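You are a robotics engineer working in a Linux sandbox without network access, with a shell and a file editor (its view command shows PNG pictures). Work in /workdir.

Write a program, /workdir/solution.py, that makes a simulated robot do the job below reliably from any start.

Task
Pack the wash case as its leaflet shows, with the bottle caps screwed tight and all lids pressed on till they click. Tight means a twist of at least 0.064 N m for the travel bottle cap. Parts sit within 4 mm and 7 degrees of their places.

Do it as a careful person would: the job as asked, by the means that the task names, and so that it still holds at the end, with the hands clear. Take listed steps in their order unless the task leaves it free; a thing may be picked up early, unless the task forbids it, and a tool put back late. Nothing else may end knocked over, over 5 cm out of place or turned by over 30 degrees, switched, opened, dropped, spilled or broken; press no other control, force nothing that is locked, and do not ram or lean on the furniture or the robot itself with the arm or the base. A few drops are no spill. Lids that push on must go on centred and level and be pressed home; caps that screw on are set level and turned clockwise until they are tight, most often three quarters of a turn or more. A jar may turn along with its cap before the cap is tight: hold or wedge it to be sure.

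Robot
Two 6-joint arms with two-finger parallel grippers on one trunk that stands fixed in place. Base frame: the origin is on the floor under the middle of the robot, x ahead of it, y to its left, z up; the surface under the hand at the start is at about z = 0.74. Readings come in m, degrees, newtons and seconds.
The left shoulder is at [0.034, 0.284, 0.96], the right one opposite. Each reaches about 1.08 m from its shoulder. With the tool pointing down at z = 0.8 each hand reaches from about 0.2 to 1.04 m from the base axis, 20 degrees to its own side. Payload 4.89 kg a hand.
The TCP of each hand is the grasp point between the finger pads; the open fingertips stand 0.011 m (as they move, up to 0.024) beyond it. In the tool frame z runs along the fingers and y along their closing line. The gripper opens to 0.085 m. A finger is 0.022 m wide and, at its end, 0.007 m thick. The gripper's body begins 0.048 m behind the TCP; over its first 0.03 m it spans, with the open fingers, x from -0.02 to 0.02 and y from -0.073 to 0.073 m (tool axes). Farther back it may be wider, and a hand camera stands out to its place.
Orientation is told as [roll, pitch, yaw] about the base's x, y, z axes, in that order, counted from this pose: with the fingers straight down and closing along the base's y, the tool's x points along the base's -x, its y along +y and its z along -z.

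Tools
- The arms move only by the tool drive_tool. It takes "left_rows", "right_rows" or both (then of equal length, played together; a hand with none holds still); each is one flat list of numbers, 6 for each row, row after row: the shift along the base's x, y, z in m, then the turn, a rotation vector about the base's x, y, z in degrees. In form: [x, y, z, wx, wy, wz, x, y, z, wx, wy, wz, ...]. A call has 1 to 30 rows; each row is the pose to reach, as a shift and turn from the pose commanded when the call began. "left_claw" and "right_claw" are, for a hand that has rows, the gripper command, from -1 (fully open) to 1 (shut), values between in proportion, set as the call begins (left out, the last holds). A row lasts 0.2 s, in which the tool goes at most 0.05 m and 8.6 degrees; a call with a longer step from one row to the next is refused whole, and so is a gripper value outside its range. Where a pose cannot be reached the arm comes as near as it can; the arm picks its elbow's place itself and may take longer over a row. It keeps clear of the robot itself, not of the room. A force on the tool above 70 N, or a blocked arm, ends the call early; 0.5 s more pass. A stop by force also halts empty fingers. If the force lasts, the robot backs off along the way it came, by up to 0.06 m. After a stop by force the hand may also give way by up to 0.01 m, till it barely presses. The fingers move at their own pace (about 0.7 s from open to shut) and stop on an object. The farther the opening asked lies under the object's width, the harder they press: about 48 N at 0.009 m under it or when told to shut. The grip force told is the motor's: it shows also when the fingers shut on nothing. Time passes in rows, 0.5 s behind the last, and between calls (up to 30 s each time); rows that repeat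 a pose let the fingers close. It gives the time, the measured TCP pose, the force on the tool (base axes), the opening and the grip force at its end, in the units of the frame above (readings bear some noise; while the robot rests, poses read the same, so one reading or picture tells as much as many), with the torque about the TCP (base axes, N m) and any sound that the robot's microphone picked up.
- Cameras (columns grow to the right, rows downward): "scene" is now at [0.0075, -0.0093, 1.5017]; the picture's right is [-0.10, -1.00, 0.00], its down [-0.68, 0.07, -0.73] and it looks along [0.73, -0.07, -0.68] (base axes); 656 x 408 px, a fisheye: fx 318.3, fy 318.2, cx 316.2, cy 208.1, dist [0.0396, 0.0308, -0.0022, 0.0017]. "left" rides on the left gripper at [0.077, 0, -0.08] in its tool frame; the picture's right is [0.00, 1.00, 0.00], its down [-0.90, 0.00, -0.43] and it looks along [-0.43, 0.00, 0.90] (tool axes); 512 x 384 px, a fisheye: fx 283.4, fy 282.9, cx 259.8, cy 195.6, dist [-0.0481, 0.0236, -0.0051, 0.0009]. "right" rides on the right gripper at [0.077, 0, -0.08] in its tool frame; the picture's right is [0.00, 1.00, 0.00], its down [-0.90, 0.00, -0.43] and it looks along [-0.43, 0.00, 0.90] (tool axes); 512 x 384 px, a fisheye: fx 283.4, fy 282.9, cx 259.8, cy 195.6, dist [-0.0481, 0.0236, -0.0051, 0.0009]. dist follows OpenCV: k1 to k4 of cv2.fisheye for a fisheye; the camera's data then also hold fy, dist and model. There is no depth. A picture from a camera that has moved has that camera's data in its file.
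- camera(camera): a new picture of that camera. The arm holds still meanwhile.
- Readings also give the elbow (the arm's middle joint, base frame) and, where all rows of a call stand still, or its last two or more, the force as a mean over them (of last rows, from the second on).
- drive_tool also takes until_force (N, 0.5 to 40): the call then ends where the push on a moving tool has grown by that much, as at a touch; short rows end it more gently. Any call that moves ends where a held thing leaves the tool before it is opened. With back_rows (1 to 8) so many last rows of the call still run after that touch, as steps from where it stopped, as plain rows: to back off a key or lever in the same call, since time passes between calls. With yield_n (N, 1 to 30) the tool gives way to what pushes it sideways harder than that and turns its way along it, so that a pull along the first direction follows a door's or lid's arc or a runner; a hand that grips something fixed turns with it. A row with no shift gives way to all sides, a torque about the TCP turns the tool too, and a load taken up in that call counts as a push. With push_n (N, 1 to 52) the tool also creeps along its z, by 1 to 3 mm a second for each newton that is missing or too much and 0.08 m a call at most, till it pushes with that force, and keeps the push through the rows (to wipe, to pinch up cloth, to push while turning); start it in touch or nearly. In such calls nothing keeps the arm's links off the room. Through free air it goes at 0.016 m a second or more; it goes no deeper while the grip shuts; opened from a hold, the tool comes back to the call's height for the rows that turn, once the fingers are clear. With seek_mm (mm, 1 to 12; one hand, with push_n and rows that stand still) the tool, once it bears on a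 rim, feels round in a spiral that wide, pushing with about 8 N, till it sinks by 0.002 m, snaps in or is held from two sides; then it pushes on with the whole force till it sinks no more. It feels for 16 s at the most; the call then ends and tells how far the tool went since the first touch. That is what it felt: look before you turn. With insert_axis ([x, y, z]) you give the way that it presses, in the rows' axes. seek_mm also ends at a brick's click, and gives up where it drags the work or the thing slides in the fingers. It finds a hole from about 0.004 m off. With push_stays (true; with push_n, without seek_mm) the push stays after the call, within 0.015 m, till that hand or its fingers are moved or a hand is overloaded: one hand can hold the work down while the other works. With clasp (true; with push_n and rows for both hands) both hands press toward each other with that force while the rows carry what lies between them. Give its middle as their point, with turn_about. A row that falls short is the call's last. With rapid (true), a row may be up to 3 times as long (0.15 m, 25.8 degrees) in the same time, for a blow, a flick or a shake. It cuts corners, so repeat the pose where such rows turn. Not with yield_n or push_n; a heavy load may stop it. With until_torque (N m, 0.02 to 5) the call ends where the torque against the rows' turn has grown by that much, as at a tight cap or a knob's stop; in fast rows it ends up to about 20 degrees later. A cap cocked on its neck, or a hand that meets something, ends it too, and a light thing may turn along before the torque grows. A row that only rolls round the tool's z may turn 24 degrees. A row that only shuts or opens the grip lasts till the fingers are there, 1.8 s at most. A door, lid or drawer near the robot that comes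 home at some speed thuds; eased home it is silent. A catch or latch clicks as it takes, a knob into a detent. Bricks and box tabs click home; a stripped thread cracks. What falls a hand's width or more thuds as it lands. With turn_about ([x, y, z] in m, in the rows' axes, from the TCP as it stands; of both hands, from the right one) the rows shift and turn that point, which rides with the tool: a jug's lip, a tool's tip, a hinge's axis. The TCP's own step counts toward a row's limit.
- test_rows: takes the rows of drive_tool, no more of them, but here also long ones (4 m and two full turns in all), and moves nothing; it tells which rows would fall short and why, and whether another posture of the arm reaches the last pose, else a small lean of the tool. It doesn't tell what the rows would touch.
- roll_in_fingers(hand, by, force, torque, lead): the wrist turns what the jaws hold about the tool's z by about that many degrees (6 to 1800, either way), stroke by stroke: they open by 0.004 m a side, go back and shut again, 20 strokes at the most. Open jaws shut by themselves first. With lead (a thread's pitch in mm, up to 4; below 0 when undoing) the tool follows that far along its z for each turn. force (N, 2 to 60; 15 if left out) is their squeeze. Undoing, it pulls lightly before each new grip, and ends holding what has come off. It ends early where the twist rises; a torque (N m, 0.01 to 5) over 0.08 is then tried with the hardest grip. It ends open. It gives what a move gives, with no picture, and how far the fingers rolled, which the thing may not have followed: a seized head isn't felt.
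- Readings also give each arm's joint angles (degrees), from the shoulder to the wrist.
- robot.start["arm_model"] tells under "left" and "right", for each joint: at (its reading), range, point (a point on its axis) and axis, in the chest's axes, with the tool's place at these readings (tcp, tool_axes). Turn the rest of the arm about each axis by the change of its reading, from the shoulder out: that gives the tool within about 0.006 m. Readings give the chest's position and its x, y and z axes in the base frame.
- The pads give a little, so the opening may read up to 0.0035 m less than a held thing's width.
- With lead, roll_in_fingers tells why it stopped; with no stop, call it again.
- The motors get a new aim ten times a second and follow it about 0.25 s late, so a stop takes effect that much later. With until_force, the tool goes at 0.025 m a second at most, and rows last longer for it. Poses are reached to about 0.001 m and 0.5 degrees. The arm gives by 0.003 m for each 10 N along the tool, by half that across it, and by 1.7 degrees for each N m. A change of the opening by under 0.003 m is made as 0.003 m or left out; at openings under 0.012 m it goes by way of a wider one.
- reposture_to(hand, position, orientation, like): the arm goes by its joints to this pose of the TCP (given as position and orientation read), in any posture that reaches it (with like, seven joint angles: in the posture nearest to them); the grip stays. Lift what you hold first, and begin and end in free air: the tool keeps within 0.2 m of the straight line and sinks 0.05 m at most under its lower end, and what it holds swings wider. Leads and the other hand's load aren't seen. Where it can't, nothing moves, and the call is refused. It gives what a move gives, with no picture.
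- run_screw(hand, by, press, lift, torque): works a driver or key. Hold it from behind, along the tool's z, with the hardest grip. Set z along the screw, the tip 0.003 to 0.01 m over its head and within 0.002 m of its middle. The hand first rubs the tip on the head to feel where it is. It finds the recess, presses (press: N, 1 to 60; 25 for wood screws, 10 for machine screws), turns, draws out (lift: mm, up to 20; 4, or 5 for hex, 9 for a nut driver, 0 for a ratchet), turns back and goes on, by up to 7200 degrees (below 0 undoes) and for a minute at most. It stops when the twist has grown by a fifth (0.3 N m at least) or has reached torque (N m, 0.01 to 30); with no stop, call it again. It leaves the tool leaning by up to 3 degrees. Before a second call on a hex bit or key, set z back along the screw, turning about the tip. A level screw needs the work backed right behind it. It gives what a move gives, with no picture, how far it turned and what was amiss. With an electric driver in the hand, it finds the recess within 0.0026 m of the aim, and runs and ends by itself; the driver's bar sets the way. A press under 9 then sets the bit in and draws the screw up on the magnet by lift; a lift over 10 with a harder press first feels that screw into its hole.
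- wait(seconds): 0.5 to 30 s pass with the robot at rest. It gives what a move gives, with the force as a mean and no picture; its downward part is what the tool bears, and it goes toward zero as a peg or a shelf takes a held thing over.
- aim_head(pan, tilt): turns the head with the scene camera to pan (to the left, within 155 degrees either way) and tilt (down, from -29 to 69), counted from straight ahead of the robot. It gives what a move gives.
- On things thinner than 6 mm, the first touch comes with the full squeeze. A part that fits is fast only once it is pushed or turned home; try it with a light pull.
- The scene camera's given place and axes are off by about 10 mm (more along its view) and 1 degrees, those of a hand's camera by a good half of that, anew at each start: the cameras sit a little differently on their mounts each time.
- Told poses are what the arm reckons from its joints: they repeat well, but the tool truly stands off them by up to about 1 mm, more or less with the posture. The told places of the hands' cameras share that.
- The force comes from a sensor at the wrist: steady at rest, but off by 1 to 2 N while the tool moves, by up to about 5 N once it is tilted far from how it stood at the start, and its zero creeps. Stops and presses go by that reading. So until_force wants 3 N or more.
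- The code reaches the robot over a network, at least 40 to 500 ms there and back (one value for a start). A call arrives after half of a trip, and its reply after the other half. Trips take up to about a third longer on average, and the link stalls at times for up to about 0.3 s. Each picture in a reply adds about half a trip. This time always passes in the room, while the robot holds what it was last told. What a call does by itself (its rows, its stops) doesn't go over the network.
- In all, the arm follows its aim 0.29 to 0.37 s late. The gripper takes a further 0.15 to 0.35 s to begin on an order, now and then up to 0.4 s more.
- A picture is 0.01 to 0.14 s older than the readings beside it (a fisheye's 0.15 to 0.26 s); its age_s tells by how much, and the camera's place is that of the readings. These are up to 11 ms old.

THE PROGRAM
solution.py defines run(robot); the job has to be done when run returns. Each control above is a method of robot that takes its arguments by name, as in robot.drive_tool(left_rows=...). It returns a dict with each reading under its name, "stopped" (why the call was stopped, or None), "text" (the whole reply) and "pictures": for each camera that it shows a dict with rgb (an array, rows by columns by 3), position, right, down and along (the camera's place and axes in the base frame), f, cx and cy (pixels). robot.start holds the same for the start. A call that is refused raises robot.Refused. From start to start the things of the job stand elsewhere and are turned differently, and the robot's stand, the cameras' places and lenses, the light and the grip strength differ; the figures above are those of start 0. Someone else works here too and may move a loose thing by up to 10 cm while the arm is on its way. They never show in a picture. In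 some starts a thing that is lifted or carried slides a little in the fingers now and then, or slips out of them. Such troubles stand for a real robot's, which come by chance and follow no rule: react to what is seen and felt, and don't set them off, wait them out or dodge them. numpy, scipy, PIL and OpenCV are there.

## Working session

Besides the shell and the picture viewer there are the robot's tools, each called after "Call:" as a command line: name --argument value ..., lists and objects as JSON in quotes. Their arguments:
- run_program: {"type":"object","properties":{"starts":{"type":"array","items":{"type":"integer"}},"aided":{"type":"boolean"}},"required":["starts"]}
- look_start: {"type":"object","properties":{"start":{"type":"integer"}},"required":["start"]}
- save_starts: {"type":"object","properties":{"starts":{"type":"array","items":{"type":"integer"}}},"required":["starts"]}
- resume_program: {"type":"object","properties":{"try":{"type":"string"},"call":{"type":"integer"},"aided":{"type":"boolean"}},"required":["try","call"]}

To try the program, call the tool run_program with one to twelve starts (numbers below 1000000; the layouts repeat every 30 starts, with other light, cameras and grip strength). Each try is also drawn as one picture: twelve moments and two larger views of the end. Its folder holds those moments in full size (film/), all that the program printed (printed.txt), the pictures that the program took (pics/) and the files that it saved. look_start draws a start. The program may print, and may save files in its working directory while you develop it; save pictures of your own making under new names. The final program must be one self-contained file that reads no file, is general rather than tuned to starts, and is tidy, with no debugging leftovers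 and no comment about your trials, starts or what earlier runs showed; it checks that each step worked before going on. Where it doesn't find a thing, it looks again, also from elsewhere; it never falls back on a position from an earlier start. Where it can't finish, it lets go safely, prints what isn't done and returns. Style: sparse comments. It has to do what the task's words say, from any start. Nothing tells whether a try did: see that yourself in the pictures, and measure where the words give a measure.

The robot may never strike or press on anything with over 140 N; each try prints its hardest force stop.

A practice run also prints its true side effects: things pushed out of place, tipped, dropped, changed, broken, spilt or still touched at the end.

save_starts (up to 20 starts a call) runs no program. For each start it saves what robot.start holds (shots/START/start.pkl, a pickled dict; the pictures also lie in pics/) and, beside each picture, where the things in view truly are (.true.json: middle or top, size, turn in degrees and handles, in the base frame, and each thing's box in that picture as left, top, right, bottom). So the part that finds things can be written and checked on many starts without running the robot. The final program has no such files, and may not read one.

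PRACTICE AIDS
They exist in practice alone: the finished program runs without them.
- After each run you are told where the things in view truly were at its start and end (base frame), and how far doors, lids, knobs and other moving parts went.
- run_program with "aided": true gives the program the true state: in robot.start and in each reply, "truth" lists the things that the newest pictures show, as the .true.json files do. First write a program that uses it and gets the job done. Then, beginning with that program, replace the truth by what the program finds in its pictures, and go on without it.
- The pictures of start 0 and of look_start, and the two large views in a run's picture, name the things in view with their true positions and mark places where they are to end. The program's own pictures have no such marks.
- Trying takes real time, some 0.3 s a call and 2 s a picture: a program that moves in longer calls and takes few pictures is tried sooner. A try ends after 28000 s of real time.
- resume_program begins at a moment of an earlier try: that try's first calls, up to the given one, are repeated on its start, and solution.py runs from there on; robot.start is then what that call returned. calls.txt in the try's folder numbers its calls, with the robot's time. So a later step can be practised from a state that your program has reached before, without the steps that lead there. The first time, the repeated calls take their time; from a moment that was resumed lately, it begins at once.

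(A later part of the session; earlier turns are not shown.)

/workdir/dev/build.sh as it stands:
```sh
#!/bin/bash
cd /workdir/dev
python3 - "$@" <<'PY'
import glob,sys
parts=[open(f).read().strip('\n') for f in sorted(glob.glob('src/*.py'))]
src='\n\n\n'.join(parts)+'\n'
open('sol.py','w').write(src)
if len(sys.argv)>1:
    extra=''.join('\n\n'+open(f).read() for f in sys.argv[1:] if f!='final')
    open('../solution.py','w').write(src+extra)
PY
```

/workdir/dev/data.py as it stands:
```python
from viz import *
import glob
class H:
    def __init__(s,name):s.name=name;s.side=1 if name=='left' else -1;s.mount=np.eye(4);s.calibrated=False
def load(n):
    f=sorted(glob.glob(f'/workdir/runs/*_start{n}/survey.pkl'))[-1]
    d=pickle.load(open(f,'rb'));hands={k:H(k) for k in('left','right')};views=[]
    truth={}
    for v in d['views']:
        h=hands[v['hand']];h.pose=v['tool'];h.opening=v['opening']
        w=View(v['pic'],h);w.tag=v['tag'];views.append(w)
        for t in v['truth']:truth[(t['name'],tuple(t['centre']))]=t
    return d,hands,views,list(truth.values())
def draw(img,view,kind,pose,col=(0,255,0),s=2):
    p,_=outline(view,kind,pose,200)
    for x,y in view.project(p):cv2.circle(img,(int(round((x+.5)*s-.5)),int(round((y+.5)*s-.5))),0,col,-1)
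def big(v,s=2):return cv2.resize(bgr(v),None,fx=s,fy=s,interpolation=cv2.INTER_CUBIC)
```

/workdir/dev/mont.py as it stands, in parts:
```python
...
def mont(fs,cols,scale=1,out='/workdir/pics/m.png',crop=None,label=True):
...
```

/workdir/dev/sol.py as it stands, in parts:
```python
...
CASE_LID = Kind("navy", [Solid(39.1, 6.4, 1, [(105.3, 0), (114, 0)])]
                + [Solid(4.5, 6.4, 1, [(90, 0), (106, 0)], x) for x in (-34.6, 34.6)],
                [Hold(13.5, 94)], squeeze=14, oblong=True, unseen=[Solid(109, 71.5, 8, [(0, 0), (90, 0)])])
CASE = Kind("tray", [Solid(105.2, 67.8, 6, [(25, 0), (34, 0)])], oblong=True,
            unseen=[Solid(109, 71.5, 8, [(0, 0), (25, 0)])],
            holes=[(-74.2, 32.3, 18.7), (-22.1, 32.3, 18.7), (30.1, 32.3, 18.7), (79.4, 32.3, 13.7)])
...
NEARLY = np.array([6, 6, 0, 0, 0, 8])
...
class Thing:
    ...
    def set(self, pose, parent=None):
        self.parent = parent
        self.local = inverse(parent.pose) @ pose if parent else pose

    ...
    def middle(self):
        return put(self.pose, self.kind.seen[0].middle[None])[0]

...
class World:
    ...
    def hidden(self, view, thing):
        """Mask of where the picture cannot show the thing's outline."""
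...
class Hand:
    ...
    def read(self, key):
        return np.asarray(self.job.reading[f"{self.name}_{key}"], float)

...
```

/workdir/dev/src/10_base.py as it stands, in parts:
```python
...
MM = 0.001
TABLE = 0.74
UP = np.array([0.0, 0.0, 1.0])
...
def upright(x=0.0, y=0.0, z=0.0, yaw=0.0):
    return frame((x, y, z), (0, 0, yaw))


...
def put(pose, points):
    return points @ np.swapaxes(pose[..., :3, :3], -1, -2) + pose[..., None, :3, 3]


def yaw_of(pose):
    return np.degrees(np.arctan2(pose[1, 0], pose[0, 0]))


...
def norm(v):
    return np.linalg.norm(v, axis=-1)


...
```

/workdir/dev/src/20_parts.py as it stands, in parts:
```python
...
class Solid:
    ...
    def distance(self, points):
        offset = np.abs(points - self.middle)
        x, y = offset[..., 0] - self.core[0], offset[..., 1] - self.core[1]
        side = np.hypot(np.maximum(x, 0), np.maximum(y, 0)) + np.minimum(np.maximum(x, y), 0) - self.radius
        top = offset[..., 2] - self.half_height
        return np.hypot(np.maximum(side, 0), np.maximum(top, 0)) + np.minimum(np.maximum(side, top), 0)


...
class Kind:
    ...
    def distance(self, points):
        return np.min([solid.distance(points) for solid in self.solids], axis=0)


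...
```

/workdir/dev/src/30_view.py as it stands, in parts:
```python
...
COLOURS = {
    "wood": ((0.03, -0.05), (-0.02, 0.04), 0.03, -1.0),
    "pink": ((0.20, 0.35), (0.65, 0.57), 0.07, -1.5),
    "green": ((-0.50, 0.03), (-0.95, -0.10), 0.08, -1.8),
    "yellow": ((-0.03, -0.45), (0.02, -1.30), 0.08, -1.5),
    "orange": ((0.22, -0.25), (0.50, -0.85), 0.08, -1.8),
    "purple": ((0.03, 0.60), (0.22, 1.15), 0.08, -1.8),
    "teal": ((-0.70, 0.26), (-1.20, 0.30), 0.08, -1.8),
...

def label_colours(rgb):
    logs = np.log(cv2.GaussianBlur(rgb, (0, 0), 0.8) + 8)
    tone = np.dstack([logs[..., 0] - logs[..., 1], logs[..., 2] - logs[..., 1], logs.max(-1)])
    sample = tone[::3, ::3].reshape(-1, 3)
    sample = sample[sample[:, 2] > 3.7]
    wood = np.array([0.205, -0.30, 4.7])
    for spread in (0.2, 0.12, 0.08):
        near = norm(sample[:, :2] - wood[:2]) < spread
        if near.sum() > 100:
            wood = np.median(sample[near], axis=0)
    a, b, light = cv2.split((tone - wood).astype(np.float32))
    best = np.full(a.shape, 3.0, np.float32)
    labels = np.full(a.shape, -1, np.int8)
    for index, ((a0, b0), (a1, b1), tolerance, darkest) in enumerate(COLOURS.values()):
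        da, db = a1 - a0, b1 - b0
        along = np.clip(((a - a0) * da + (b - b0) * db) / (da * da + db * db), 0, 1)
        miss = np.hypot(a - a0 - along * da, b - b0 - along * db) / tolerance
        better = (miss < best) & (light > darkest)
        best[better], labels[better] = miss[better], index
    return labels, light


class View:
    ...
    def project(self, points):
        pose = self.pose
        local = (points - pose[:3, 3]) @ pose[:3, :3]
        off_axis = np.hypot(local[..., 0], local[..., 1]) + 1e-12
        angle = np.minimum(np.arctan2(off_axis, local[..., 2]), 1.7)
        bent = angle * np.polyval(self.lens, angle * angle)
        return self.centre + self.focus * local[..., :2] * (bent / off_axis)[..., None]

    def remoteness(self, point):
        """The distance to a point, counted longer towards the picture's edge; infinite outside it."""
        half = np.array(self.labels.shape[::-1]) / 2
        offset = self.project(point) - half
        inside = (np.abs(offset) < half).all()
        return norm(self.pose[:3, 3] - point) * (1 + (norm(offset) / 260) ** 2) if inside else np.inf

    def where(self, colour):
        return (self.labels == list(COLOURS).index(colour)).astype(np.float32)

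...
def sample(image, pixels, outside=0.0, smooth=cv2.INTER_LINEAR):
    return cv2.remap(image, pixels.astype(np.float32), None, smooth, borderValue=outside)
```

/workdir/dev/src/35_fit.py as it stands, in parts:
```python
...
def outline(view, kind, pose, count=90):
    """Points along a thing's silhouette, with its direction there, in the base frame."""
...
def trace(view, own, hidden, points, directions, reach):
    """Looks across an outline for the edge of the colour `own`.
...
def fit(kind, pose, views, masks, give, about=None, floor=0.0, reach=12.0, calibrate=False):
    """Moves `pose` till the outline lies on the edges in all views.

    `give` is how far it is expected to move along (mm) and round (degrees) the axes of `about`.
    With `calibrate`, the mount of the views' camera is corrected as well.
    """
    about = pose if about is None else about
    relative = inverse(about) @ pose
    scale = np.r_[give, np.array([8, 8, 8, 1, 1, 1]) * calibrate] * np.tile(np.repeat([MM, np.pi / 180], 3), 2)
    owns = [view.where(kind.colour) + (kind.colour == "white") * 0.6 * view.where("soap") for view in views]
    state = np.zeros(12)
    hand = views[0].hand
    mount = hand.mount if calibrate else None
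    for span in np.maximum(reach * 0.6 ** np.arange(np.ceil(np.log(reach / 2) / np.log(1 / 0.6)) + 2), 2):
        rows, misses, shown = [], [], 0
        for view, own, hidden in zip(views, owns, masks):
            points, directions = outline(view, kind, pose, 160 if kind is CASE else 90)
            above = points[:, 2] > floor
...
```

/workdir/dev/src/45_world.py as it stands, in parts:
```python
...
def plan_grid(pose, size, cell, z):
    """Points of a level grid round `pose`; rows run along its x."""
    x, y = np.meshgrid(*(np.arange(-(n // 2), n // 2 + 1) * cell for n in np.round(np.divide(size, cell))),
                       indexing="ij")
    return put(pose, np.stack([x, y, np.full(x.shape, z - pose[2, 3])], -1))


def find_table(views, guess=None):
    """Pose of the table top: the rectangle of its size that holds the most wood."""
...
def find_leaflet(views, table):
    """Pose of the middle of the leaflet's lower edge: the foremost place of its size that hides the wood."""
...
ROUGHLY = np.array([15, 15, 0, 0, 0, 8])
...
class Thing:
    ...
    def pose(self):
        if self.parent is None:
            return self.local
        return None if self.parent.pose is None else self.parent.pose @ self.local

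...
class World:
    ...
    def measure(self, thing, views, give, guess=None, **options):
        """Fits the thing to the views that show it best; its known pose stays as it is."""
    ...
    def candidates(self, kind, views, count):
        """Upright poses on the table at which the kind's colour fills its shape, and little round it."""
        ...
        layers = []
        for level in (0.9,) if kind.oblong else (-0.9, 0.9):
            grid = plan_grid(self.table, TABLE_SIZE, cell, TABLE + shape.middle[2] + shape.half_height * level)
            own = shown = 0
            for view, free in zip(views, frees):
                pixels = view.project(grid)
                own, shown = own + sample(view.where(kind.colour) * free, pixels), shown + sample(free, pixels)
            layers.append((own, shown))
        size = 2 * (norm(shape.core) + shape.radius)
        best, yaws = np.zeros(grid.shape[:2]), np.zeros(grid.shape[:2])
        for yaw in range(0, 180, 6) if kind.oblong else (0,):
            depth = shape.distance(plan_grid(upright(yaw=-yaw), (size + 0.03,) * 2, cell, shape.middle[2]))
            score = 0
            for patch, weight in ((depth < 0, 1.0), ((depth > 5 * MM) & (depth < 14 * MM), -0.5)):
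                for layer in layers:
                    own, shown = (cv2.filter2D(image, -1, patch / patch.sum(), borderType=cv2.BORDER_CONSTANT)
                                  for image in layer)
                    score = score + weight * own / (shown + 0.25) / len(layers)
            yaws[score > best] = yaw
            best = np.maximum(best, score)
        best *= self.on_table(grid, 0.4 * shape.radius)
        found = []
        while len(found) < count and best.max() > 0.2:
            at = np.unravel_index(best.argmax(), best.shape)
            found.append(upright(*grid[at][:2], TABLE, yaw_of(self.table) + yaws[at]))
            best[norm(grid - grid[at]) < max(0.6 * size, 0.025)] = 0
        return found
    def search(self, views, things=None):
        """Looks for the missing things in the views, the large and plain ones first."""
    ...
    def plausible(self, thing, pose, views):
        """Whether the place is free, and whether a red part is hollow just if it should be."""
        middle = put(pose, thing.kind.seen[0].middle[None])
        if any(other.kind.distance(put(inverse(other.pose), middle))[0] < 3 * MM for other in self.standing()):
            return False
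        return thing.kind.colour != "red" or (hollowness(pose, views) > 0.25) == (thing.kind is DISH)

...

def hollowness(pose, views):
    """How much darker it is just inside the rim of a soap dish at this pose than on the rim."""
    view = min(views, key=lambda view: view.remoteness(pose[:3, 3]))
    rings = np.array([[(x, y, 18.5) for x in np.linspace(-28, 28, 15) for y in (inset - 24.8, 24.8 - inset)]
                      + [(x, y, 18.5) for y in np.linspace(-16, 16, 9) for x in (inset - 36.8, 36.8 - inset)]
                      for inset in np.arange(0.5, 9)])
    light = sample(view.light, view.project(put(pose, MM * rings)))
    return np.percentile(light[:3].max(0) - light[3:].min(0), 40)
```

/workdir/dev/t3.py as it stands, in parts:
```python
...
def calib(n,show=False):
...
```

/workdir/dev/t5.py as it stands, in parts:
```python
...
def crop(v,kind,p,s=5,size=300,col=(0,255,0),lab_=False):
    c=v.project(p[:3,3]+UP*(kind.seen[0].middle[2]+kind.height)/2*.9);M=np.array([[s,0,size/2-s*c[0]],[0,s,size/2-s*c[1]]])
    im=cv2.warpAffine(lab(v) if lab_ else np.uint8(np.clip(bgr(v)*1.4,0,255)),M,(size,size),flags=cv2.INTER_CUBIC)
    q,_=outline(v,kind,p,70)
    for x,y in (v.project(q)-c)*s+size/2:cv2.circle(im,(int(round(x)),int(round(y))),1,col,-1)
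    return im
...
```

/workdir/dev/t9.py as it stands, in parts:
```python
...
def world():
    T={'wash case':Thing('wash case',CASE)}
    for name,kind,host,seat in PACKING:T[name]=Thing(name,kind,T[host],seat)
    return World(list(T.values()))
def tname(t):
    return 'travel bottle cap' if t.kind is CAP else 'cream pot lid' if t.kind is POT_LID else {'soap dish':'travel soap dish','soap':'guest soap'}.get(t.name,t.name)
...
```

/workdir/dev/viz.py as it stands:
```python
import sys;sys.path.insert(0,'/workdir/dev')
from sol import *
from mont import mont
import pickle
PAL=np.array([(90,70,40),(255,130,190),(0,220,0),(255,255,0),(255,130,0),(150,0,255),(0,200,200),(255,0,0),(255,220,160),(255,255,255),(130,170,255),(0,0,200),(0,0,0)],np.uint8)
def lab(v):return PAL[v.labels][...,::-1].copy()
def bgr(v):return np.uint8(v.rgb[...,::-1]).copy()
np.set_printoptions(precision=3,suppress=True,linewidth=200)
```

```bash
cd /workdir/dev; sed -i 's/hollowness(pose, views) > 0.25/hollowness(pose, views) > 0.1/' src/45_world.py; ./build.sh; cat > t10.py <<'E'
from t9 import *
from t5 import crop
import cProfile,pstats
ims=[]
for n,name in ((4,'day cream pot'),(8,'soap dish lid'),(1,'soap dish'),(3,'soap dish'),(6,'soap dish'),(7,'soap dish')):
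    d,hands,views,truth,_=calib(n)
    w=world();w.table=find_table(views,d['table']);w.leaflet=find_leaflet(views,w.table)
    pr=cProfile.Profile();pr.enable();w.search(views);pr.disable()
    t=[t for t in w.things if t.name==name][0];u=[u for u in truth if u['name']==tname(t)][0];p=upright(*u['centre'][:2],TABLE,u['yaw']);print(n,t.pose is not None,p[:2,3])
    if t.pose is not None:print(hollowness(t.pose,views));continue
    for g in w.candidates(t.kind,views,3):
        f=w.measure(t,views,ROUGHLY,g,reach=8);print('  ',g[:2,3],f.pose[:2,3],f.matched,f.shown,hollowness(f.pose,views))
    for v in sorted(views,key=lambda v:v.remoteness(p[:3,3]))[:3]:ims+=[crop(v,t.kind,p,3),crop(v,t.kind,p,3,lab_=True)]
mont(ims,6,.8)
pstats.Stats(pr).sort_stats('tottime').print_stats(6)
E
python3 t10.py | cut -c1-150
```

```text
4 False [ 0.665 -0.039]
   [ 0.666 -0.039] [ 0.665 -0.039] 182 360 0.035410825
   [ 0.654 -0.062] [ 0.653 -0.058] 26 360 0.0021531489
   [ 0.671 -0.014] [ 0.683 -0.01 ] 31 360 0.04149528
8 False [ 0.687 -0.293]
   [ 0.687 -0.273] [ 0.686 -0.281] 116 276 0.0069480753
   [ 0.682 -0.33 ] [ 0.687 -0.307] 114 256 0.0018339521
1 False [ 0.656 -0.052]
   [ 0.656 -0.05 ] [ 0.656 -0.051] 248 342 0.05521332
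3 True [ 0.626 -0.11 ]
0.17853424
6 True [0.649 0.046]
0.23865612
7 True [ 0.684 -0.035]
0.19897227
         1371491 function calls in 7.207 seconds

   Ordered by: internal time
   List reduced from 235 to 6 due to restriction <6>

   ncalls  tottime  percall  cumtime  percall filename:lineno(function)
      688    2.883    0.004    2.883    0.004 {filter2D}
    13991    1.317    0.000    1.567    0.000 /workdir/dev/sol.py:263(project)
     3825    0.363    0.000    0.363    0.000 {remap}
    25905    0.321    0.000    0.321    0.000 {method 'reduce' of 'numpy.ufunc' objects}
     1184    0.200    0.000    0.811    0.001 /workdir/dev/sol.py:334(trace)
```

View /workdir/pics/m.png

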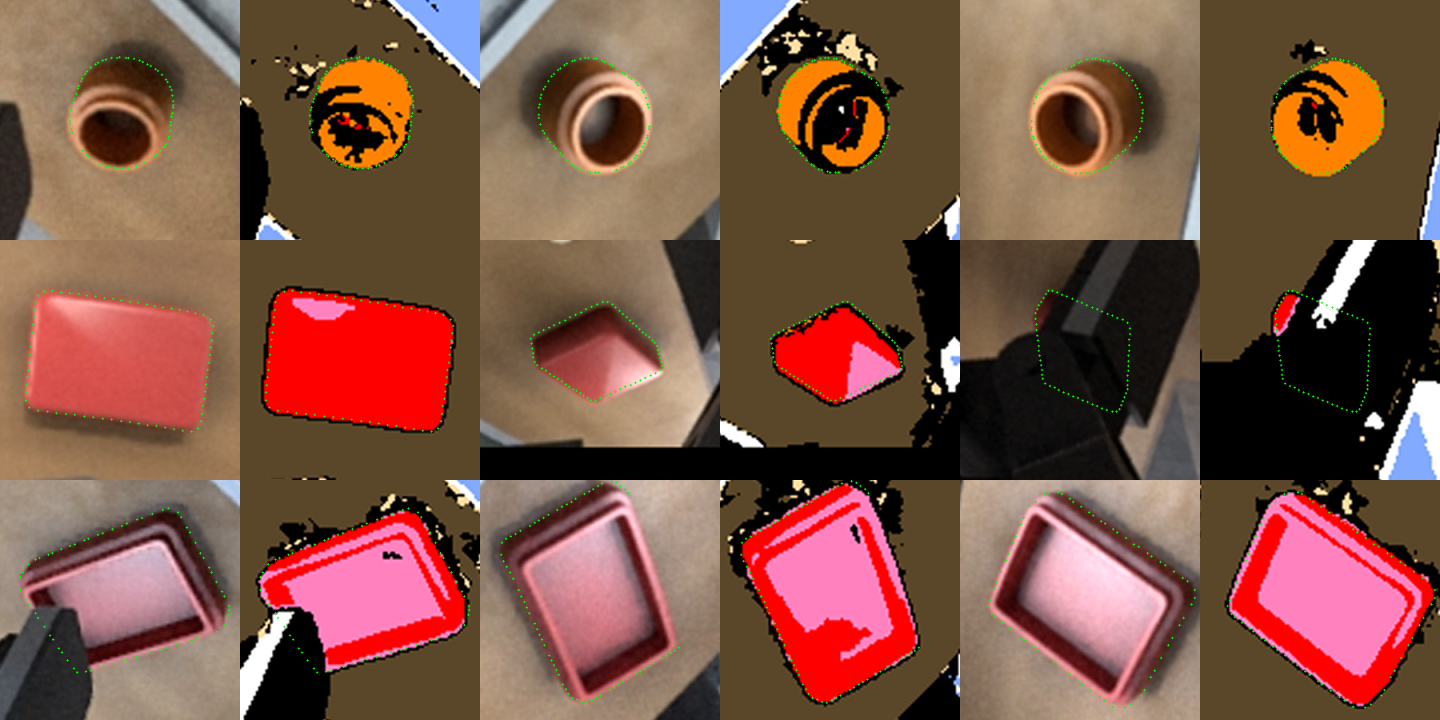

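```bash
cd /workdir/dev; python3 - <<'E'
p='src/30_view.py';s=open(p).read()
s=s.replace('''

def label_colours''','''# What glare or shade can make of a colour, and how far that counts.
ALIKE = {"white": {"soap": 0.6}, "red": {"pink": 0.8}, "orange": {"red": 0.6}}


def label_colours''')
s=s.replace('''        return (self.labels == list(COLOURS).index(colour)).astype(np.float32)''','''        weights = {colour: 1.0, **ALIKE.get(colour, {})}
        return np.array([weights.get(name, 0) for name in COLOURS] + [0], np.float32)[self.labels]''')
s=s.replace('}\n# What','}\n\n# What')
open(p,'w').write(s)
p='src/35_fit.py';s=open(p).read()
s=s.replace('''view.where(kind.colour) + (kind.colour == "white") * 0.6 * view.where("soap") for''','''view.where(kind.colour) for''')
open(p,'w').write(s)
E
./build.sh; cat >> data.py <<'E'
def edges(v,kind,p,mask,s=5,size=330,floor=0,gain=1.4,reach=3):
    c=v.project(put(p,kind.seen[0].middle[None]*.5+UP*kind.height*.35)[0]);M=np.array([[s,0,size/2-s*c[0]],[0,s,size/2-s*c[1]]])
    im=cv2.warpAffine(np.uint8(np.clip(bgr(v)*gain*(1-.3*mask[...,None]),0,255)),M,(size,size),flags=cv2.INTER_CUBIC)
    q,dd=outline(v,kind,p,90);ok=q[:,2]>floor;q,nn,e=trace(v,v.where(kind.colour),mask,q[ok],dd[ok],reach)
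    if len(q):
      for a,b in zip(v.project(q),e):
        cv2.circle(im,tuple(int(round(x)) for x in (a-c)*s+size/2),1,(0,255,0) if np.isfinite(b[0]) else (255,0,0),-1)
        if np.isfinite(b[0]):cv2.circle(im,tuple(int(round(x)) for x in (b-c)*s+size/2),1,(0,0,255),-1)
    return im
E
cat > t10.py <<'E'
from t9 import *
ims=[]
for n,name in ((4,'day cream pot'),(8,'soap dish lid'),(1,'soap dish')):
    d,hands,views,truth,_=calib(n)
    w=world();w.table=find_table(views,d['table']);w.leaflet=find_leaflet(views,w.table)
    t=[t for t in w.things if t.name==name][0];u=[u for u in truth if u['name']==tname(t)][0];p=upright(*u['centre'][:2],TABLE,u['yaw']);print(n,p[:2,3],u['yaw'])
    w.search(views,[x for x in w.things if x.kind in(CASE,CASE_LID)])
    for g in w.candidates(t.kind,views,3):
        f=w.measure(t,views,ROUGHLY,g,reach=8);print('  ',g[:2,3],round(yaw_of(g)),f.pose[:2,3],f.matched,f.shown,hollowness(f.pose,views))
    t.set(p)
    for v in sorted(views,key=lambda v:v.remoteness(p[:3,3]))[:4]:
        f=w.measure(t,[v],NEARLY,reach=6);ims+=[edges(v,t.kind,f.pose,w.hidden(v,t),4.5 if n==4 else 3)]
mont(ims,4)
E
python3 t10.py | cut -c1-150
```

```text
4 [ 0.665 -0.039] 140.0
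   [ 0.666 -0.039] 0 [ 0.665 -0.039] 183 360 0.03558689
   [ 0.847 -0.154] 0 [ 0.844 -0.156] 57 278 0.005322112
   [ 0.812 -0.182] 0 [ 0.812 -0.182] 63 287 -0.000221151
8 [ 0.687 -0.293] -89.0
   [ 0.829 -0.135] 12 [ 0.834 -0.142] 208 318 0.5942474
   [ 0.687 -0.293] 84 [ 0.686 -0.294] 232 261 0.0020381457
   [0.974 0.312] 66 [0.981 0.31 ] 44 310 0.042994715
1 [ 0.656 -0.052] -19.0
   [ 0.656 -0.053] 162 [ 0.656 -0.052] 314 342 0.082783714
   [ 0.645 -0.345] 162 [ 0.644 -0.347] 164 192 0.0
   [0.777 0.513] 66 [0.783 0.521] 31 90 0.0079461
```

View /workdir/pics/m.png

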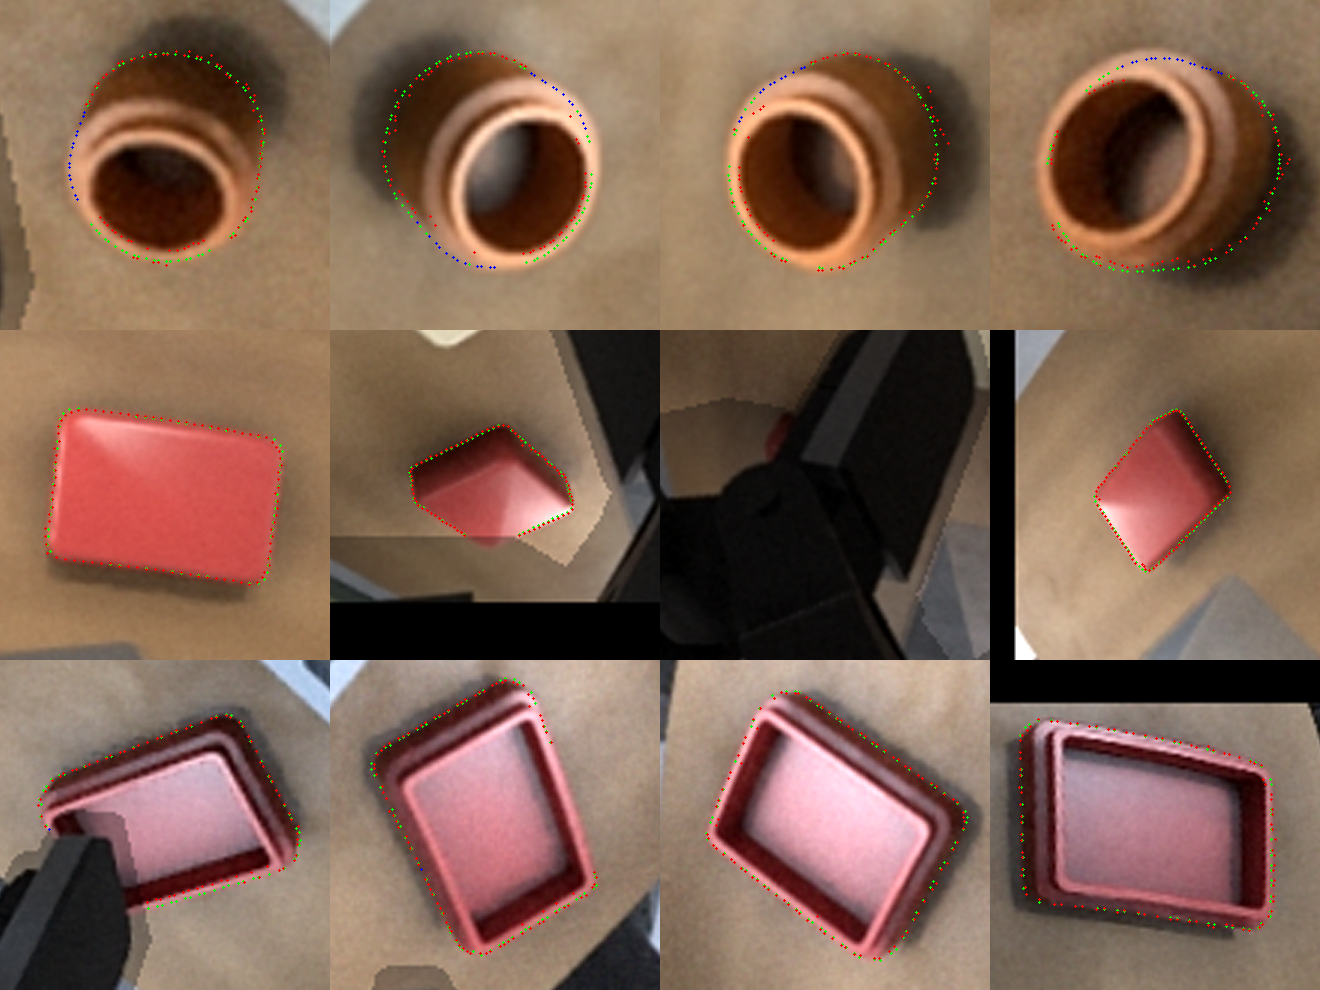

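```bash
cd /workdir/dev; python3 - <<'E'
p='src/30_view.py';s=open(p).read()
s=s.replace('''    "purple":''','''    "peach": ((0.11, -0.02), (0.26, -0.10), 0.035, -0.4),
    "purple":''').replace('"orange": {"red": 0.6}','"orange": {"peach": 0.9, "red": 0.6}')
open(p,'w').write(s)
p='viz.py';s=open(p).read()
s=s.replace("(255,130,0),","(255,130,0),(255,190,120),");open(p,'w').write(s)
p='src/45_world.py';s=open(p).read()
a=s.index("def hollowness")
s=s[:a]+'''def hollowness(pose, views):
    """How sharply the brightness changes across the top of a red part: little on the lid, much in the dish."""
    grid = plan_grid(pose, (0.068, 0.044), 2 * MM, pose[2, 3] + 0.02)
    changes = []
    for view in sorted(views, key=lambda view: view.remoteness(pose[:3, 3]))[:3]:
        pixels = view.project(grid)
        red = cv2.erode(sample(view.where("red"), pixels), np.ones((3, 3))) > 0.7
        changes += list(np.hypot(*np.gradient(sample(view.light, pixels)))[red])
    return np.percentile(changes, 90) if changes else 0.0
'''
a=s.index("        size = 2 * (norm(shape.core)");b=s.index("            yaws[score > best]")
s=s[:a]+'''        filled = np.mean([own / (shown + 0.25) for own, shown in layers], axis=0)
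        size = 2 * (norm(shape.core) + shape.radius)
        best, yaws = np.zeros(filled.shape), np.zeros(filled.shape)
        for yaw in range(0, 180, 6) if kind.oblong else (0,):
            depth = shape.distance(plan_grid(upright(yaw=-yaw), (size + 0.03,) * 2, cell, shape.middle[2]))
            inner, outer = depth < 0, (depth > 5 * MM) & (depth < 14 * MM)
            patch = inner / inner.sum() - 0.5 * outer / outer.sum()
            score = cv2.filter2D(filled, -1, patch, borderType=cv2.BORDER_CONSTANT)
'''+s[b:]
open(p,'w').write(s)
E
./build.sh; python3 t9.py
```

```text
0 leaflet [0.097 0.008] 0.0 start [-0.012  0.002] 0 missing [] 4.9
    0.9/-0.2 1.0 0.3 0.7 1.1 0.7 1.4 1.3 0.7 2.0 0.9 1.4 0.4/-0.5 0.4/-0.3 1.2/0.8 1.0/-0.3 hollow [0.32, 0.01]
    0.87 0.89 0.92 0.79 0.97 0.93 0.93 0.87 0.83 0.85 0.92 0.88 0.79 0.79 0.85 0.93
1 leaflet [0.09  0.017] -3.0 start [ 0.001 -0.008] 2 missing [] 4.7
    0.6/0.5 2.0 0.3 0.7 0.5 0.4 0.8 1.4 1.5 1.4 1.4 0.5 0.5/-0.1 1.4/0.1 1.2/0.3 1.5/0.5 hollow [0.39, 0.07]
    0.85 0.91 0.80 0.78 0.93 0.91 0.90 0.85 0.78 0.85 0.89 0.87 0.90 0.75 0.91 0.97
2 leaflet [0.089 0.003] -1.5 start [ 0.002 -0.003] 2 missing [] 4.7
    0.6/0.2 0.7 1.1 0.3 0.3 0.2 1.0 0.9 0.5 1.2 1.3 0.4 1.3/-0.2 1.4/0.8 0.6/-0.2 1.4/0.2 hollow [0.19, 0.02]
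    0.87 0.92 0.86 0.83 0.96 0.92 0.82 0.76 0.78 0.96 0.77 0.68 0.75 0.76 0.83 0.80
3 leaflet [ 0.097 -0.009] 3.0 start [ 0.022 -0.008] 0 missing [] 4.7
    0.3/-0.0 1.3 0.7 0.2 0.3 0.5 1.2 0.3 1.7 0.3 0.6 0.2 0.3/0.1 0.8/0.5 0.9/0.7 1.5/-0.1 hollow [0.26, 0.02]
    0.91 0.70 0.78 0.81 0.97 0.97 0.93 0.92 0.86 0.78 0.88 0.80 0.76 0.84 0.86 0.95
4 leaflet [ 0.093 -0.003] -3.0 start [-0.002 -0.003] 0 missing [] 4.8
    0.4/0.3 1.5 1.8 1.6 1.9 1.9 0.4 0.8 1.1 1.1 0.9 1.5 0.6/-0.6 0.9/0.6 0.7/0.2 0.6/0.4 hollow [0.3, 0.02]
    0.92 0.95 0.82 0.90 0.97 0.96 0.91 0.73 0.79 0.89 0.94 0.92 0.68 0.83 0.87 0.85
5 leaflet [0.097 0.008] 0.0 start [ 0.01  -0.002] 0 missing [] 4.8
    1.7/-0.1 0.6 1.9 1.3 1.2 0.6 1.2 1.0 0.8 1.2 1.8 2.4 0.8/0.6 0.5/-0.3 0.8/-0.4 1.7/-0.1 hollow [0.26, 0.07]
    0.80 0.65 0.70 0.78 0.79 0.69 0.64 0.77 0.76 0.76 0.72 0.70 0.81 0.72 0.71 0.97
       right high day cream pot 77 90 0.004 0.43
       right calib day cream pot 81 90 0.0041 0.36
       right calib night cream pot 85 90 0.0047 0.51
6 leaflet [ 0.09  -0.031] 1.5 start [ 0.012 -0.011] 0 missing [] 4.4
    0.4/-0.3 1.4 1.4 0.7 1.8 1.1 1.4 1.3 0.5 1.0 0.6 1.8 0.8/-0.3 1.0/0.4 1.5/-0.2 1.4/1.1 hollow [0.25, 0.01]
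    0.84 0.82 0.88 0.75 0.97 0.92 0.89 0.92 0.82 0.83 0.92 0.76 0.84 0.66 0.73 0.92
7 leaflet [ 0.076 -0.027] 7.5 start [ 0.014 -0.017] 1 missing [] 4.4
    1.0/-0.3 0.7 0.6 0.2 0.3 0.8 0.7 1.1 1.5 1.0 0.6 0.8 0.4/0.3 0.1/-0.6 1.4/-0.2 1.0/-0.6 hollow [0.41, 0.09]
    0.93 0.95 0.89 0.88 0.94 0.92 0.77 0.77 0.93 0.90 0.95 0.86 0.89 0.88 0.93 0.90
8 leaflet [ 0.078 -0.031] 1.5 start [-0.    -0.001] -1 missing [] 4.6
    0.7/-0.0 0.5 1.3 0.3 0.7 0.1 0.6 0.4 1.2 0.7 1.0 1.4 0.0/0.0 1.2/0.5 1.1/0.2 1.5/-0.5 hollow [0.29, 0.04]
    0.97 0.96 0.95 0.94 0.97 0.97 0.91 0.88 0.80 0.96 0.84 0.79 0.86 0.87 0.87 0.89
9 leaflet [0.102 0.022] -1.5 start [ 0.004 -0.005] 0 missing [] 4.5
    1.7/-0.2 0.4 0.7 1.0 0.6 0.8 0.9 0.3 0.9 1.3 1.2 1.4 1.5/0.7 1.6/0.5 2.5/-0.1 1.8/0.0 hollow [0.2, 0.08]
    0.84 0.85 0.75 0.86 0.89 0.82 0.67 0.87 0.87 0.76 0.92 0.77 0.77 0.63 0.90 0.97
10 leaflet [0.093 0.008] 0.0 start [0.04  0.006] 0 missing ['soap dish lid'] 4.5
    0.6/0.1 0.9 0.5 1.1 0.9 1.2 1.1 1.4 0.6 1.9 1.1 1.1 0.0/0.0 0.6/-0.2 0.8/-0.4 hollow [0.21]
    0.91 0.95 0.84 0.85 0.96 0.91 0.83 0.86 0.90 0.84 0.91 0.79 0.86 0.87 0.85
14 leaflet [0.061 0.056] -10.5 start [0.005 0.002] 0 missing [] 4.1
    1.6/-0.1 0.9 0.9 1.2 1.3 1.3 1.2 0.8 0.2 2.1 1.5 0.9 0.9/-0.4 1.1/0.3 2.4/0.3 1.0/-0.0 hollow [0.34, 0.04]
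    0.73 0.84 0.66 0.67 0.95 0.94 0.84 0.85 0.75 0.94 0.87 0.87 0.75 0.72 0.75 0.94
```

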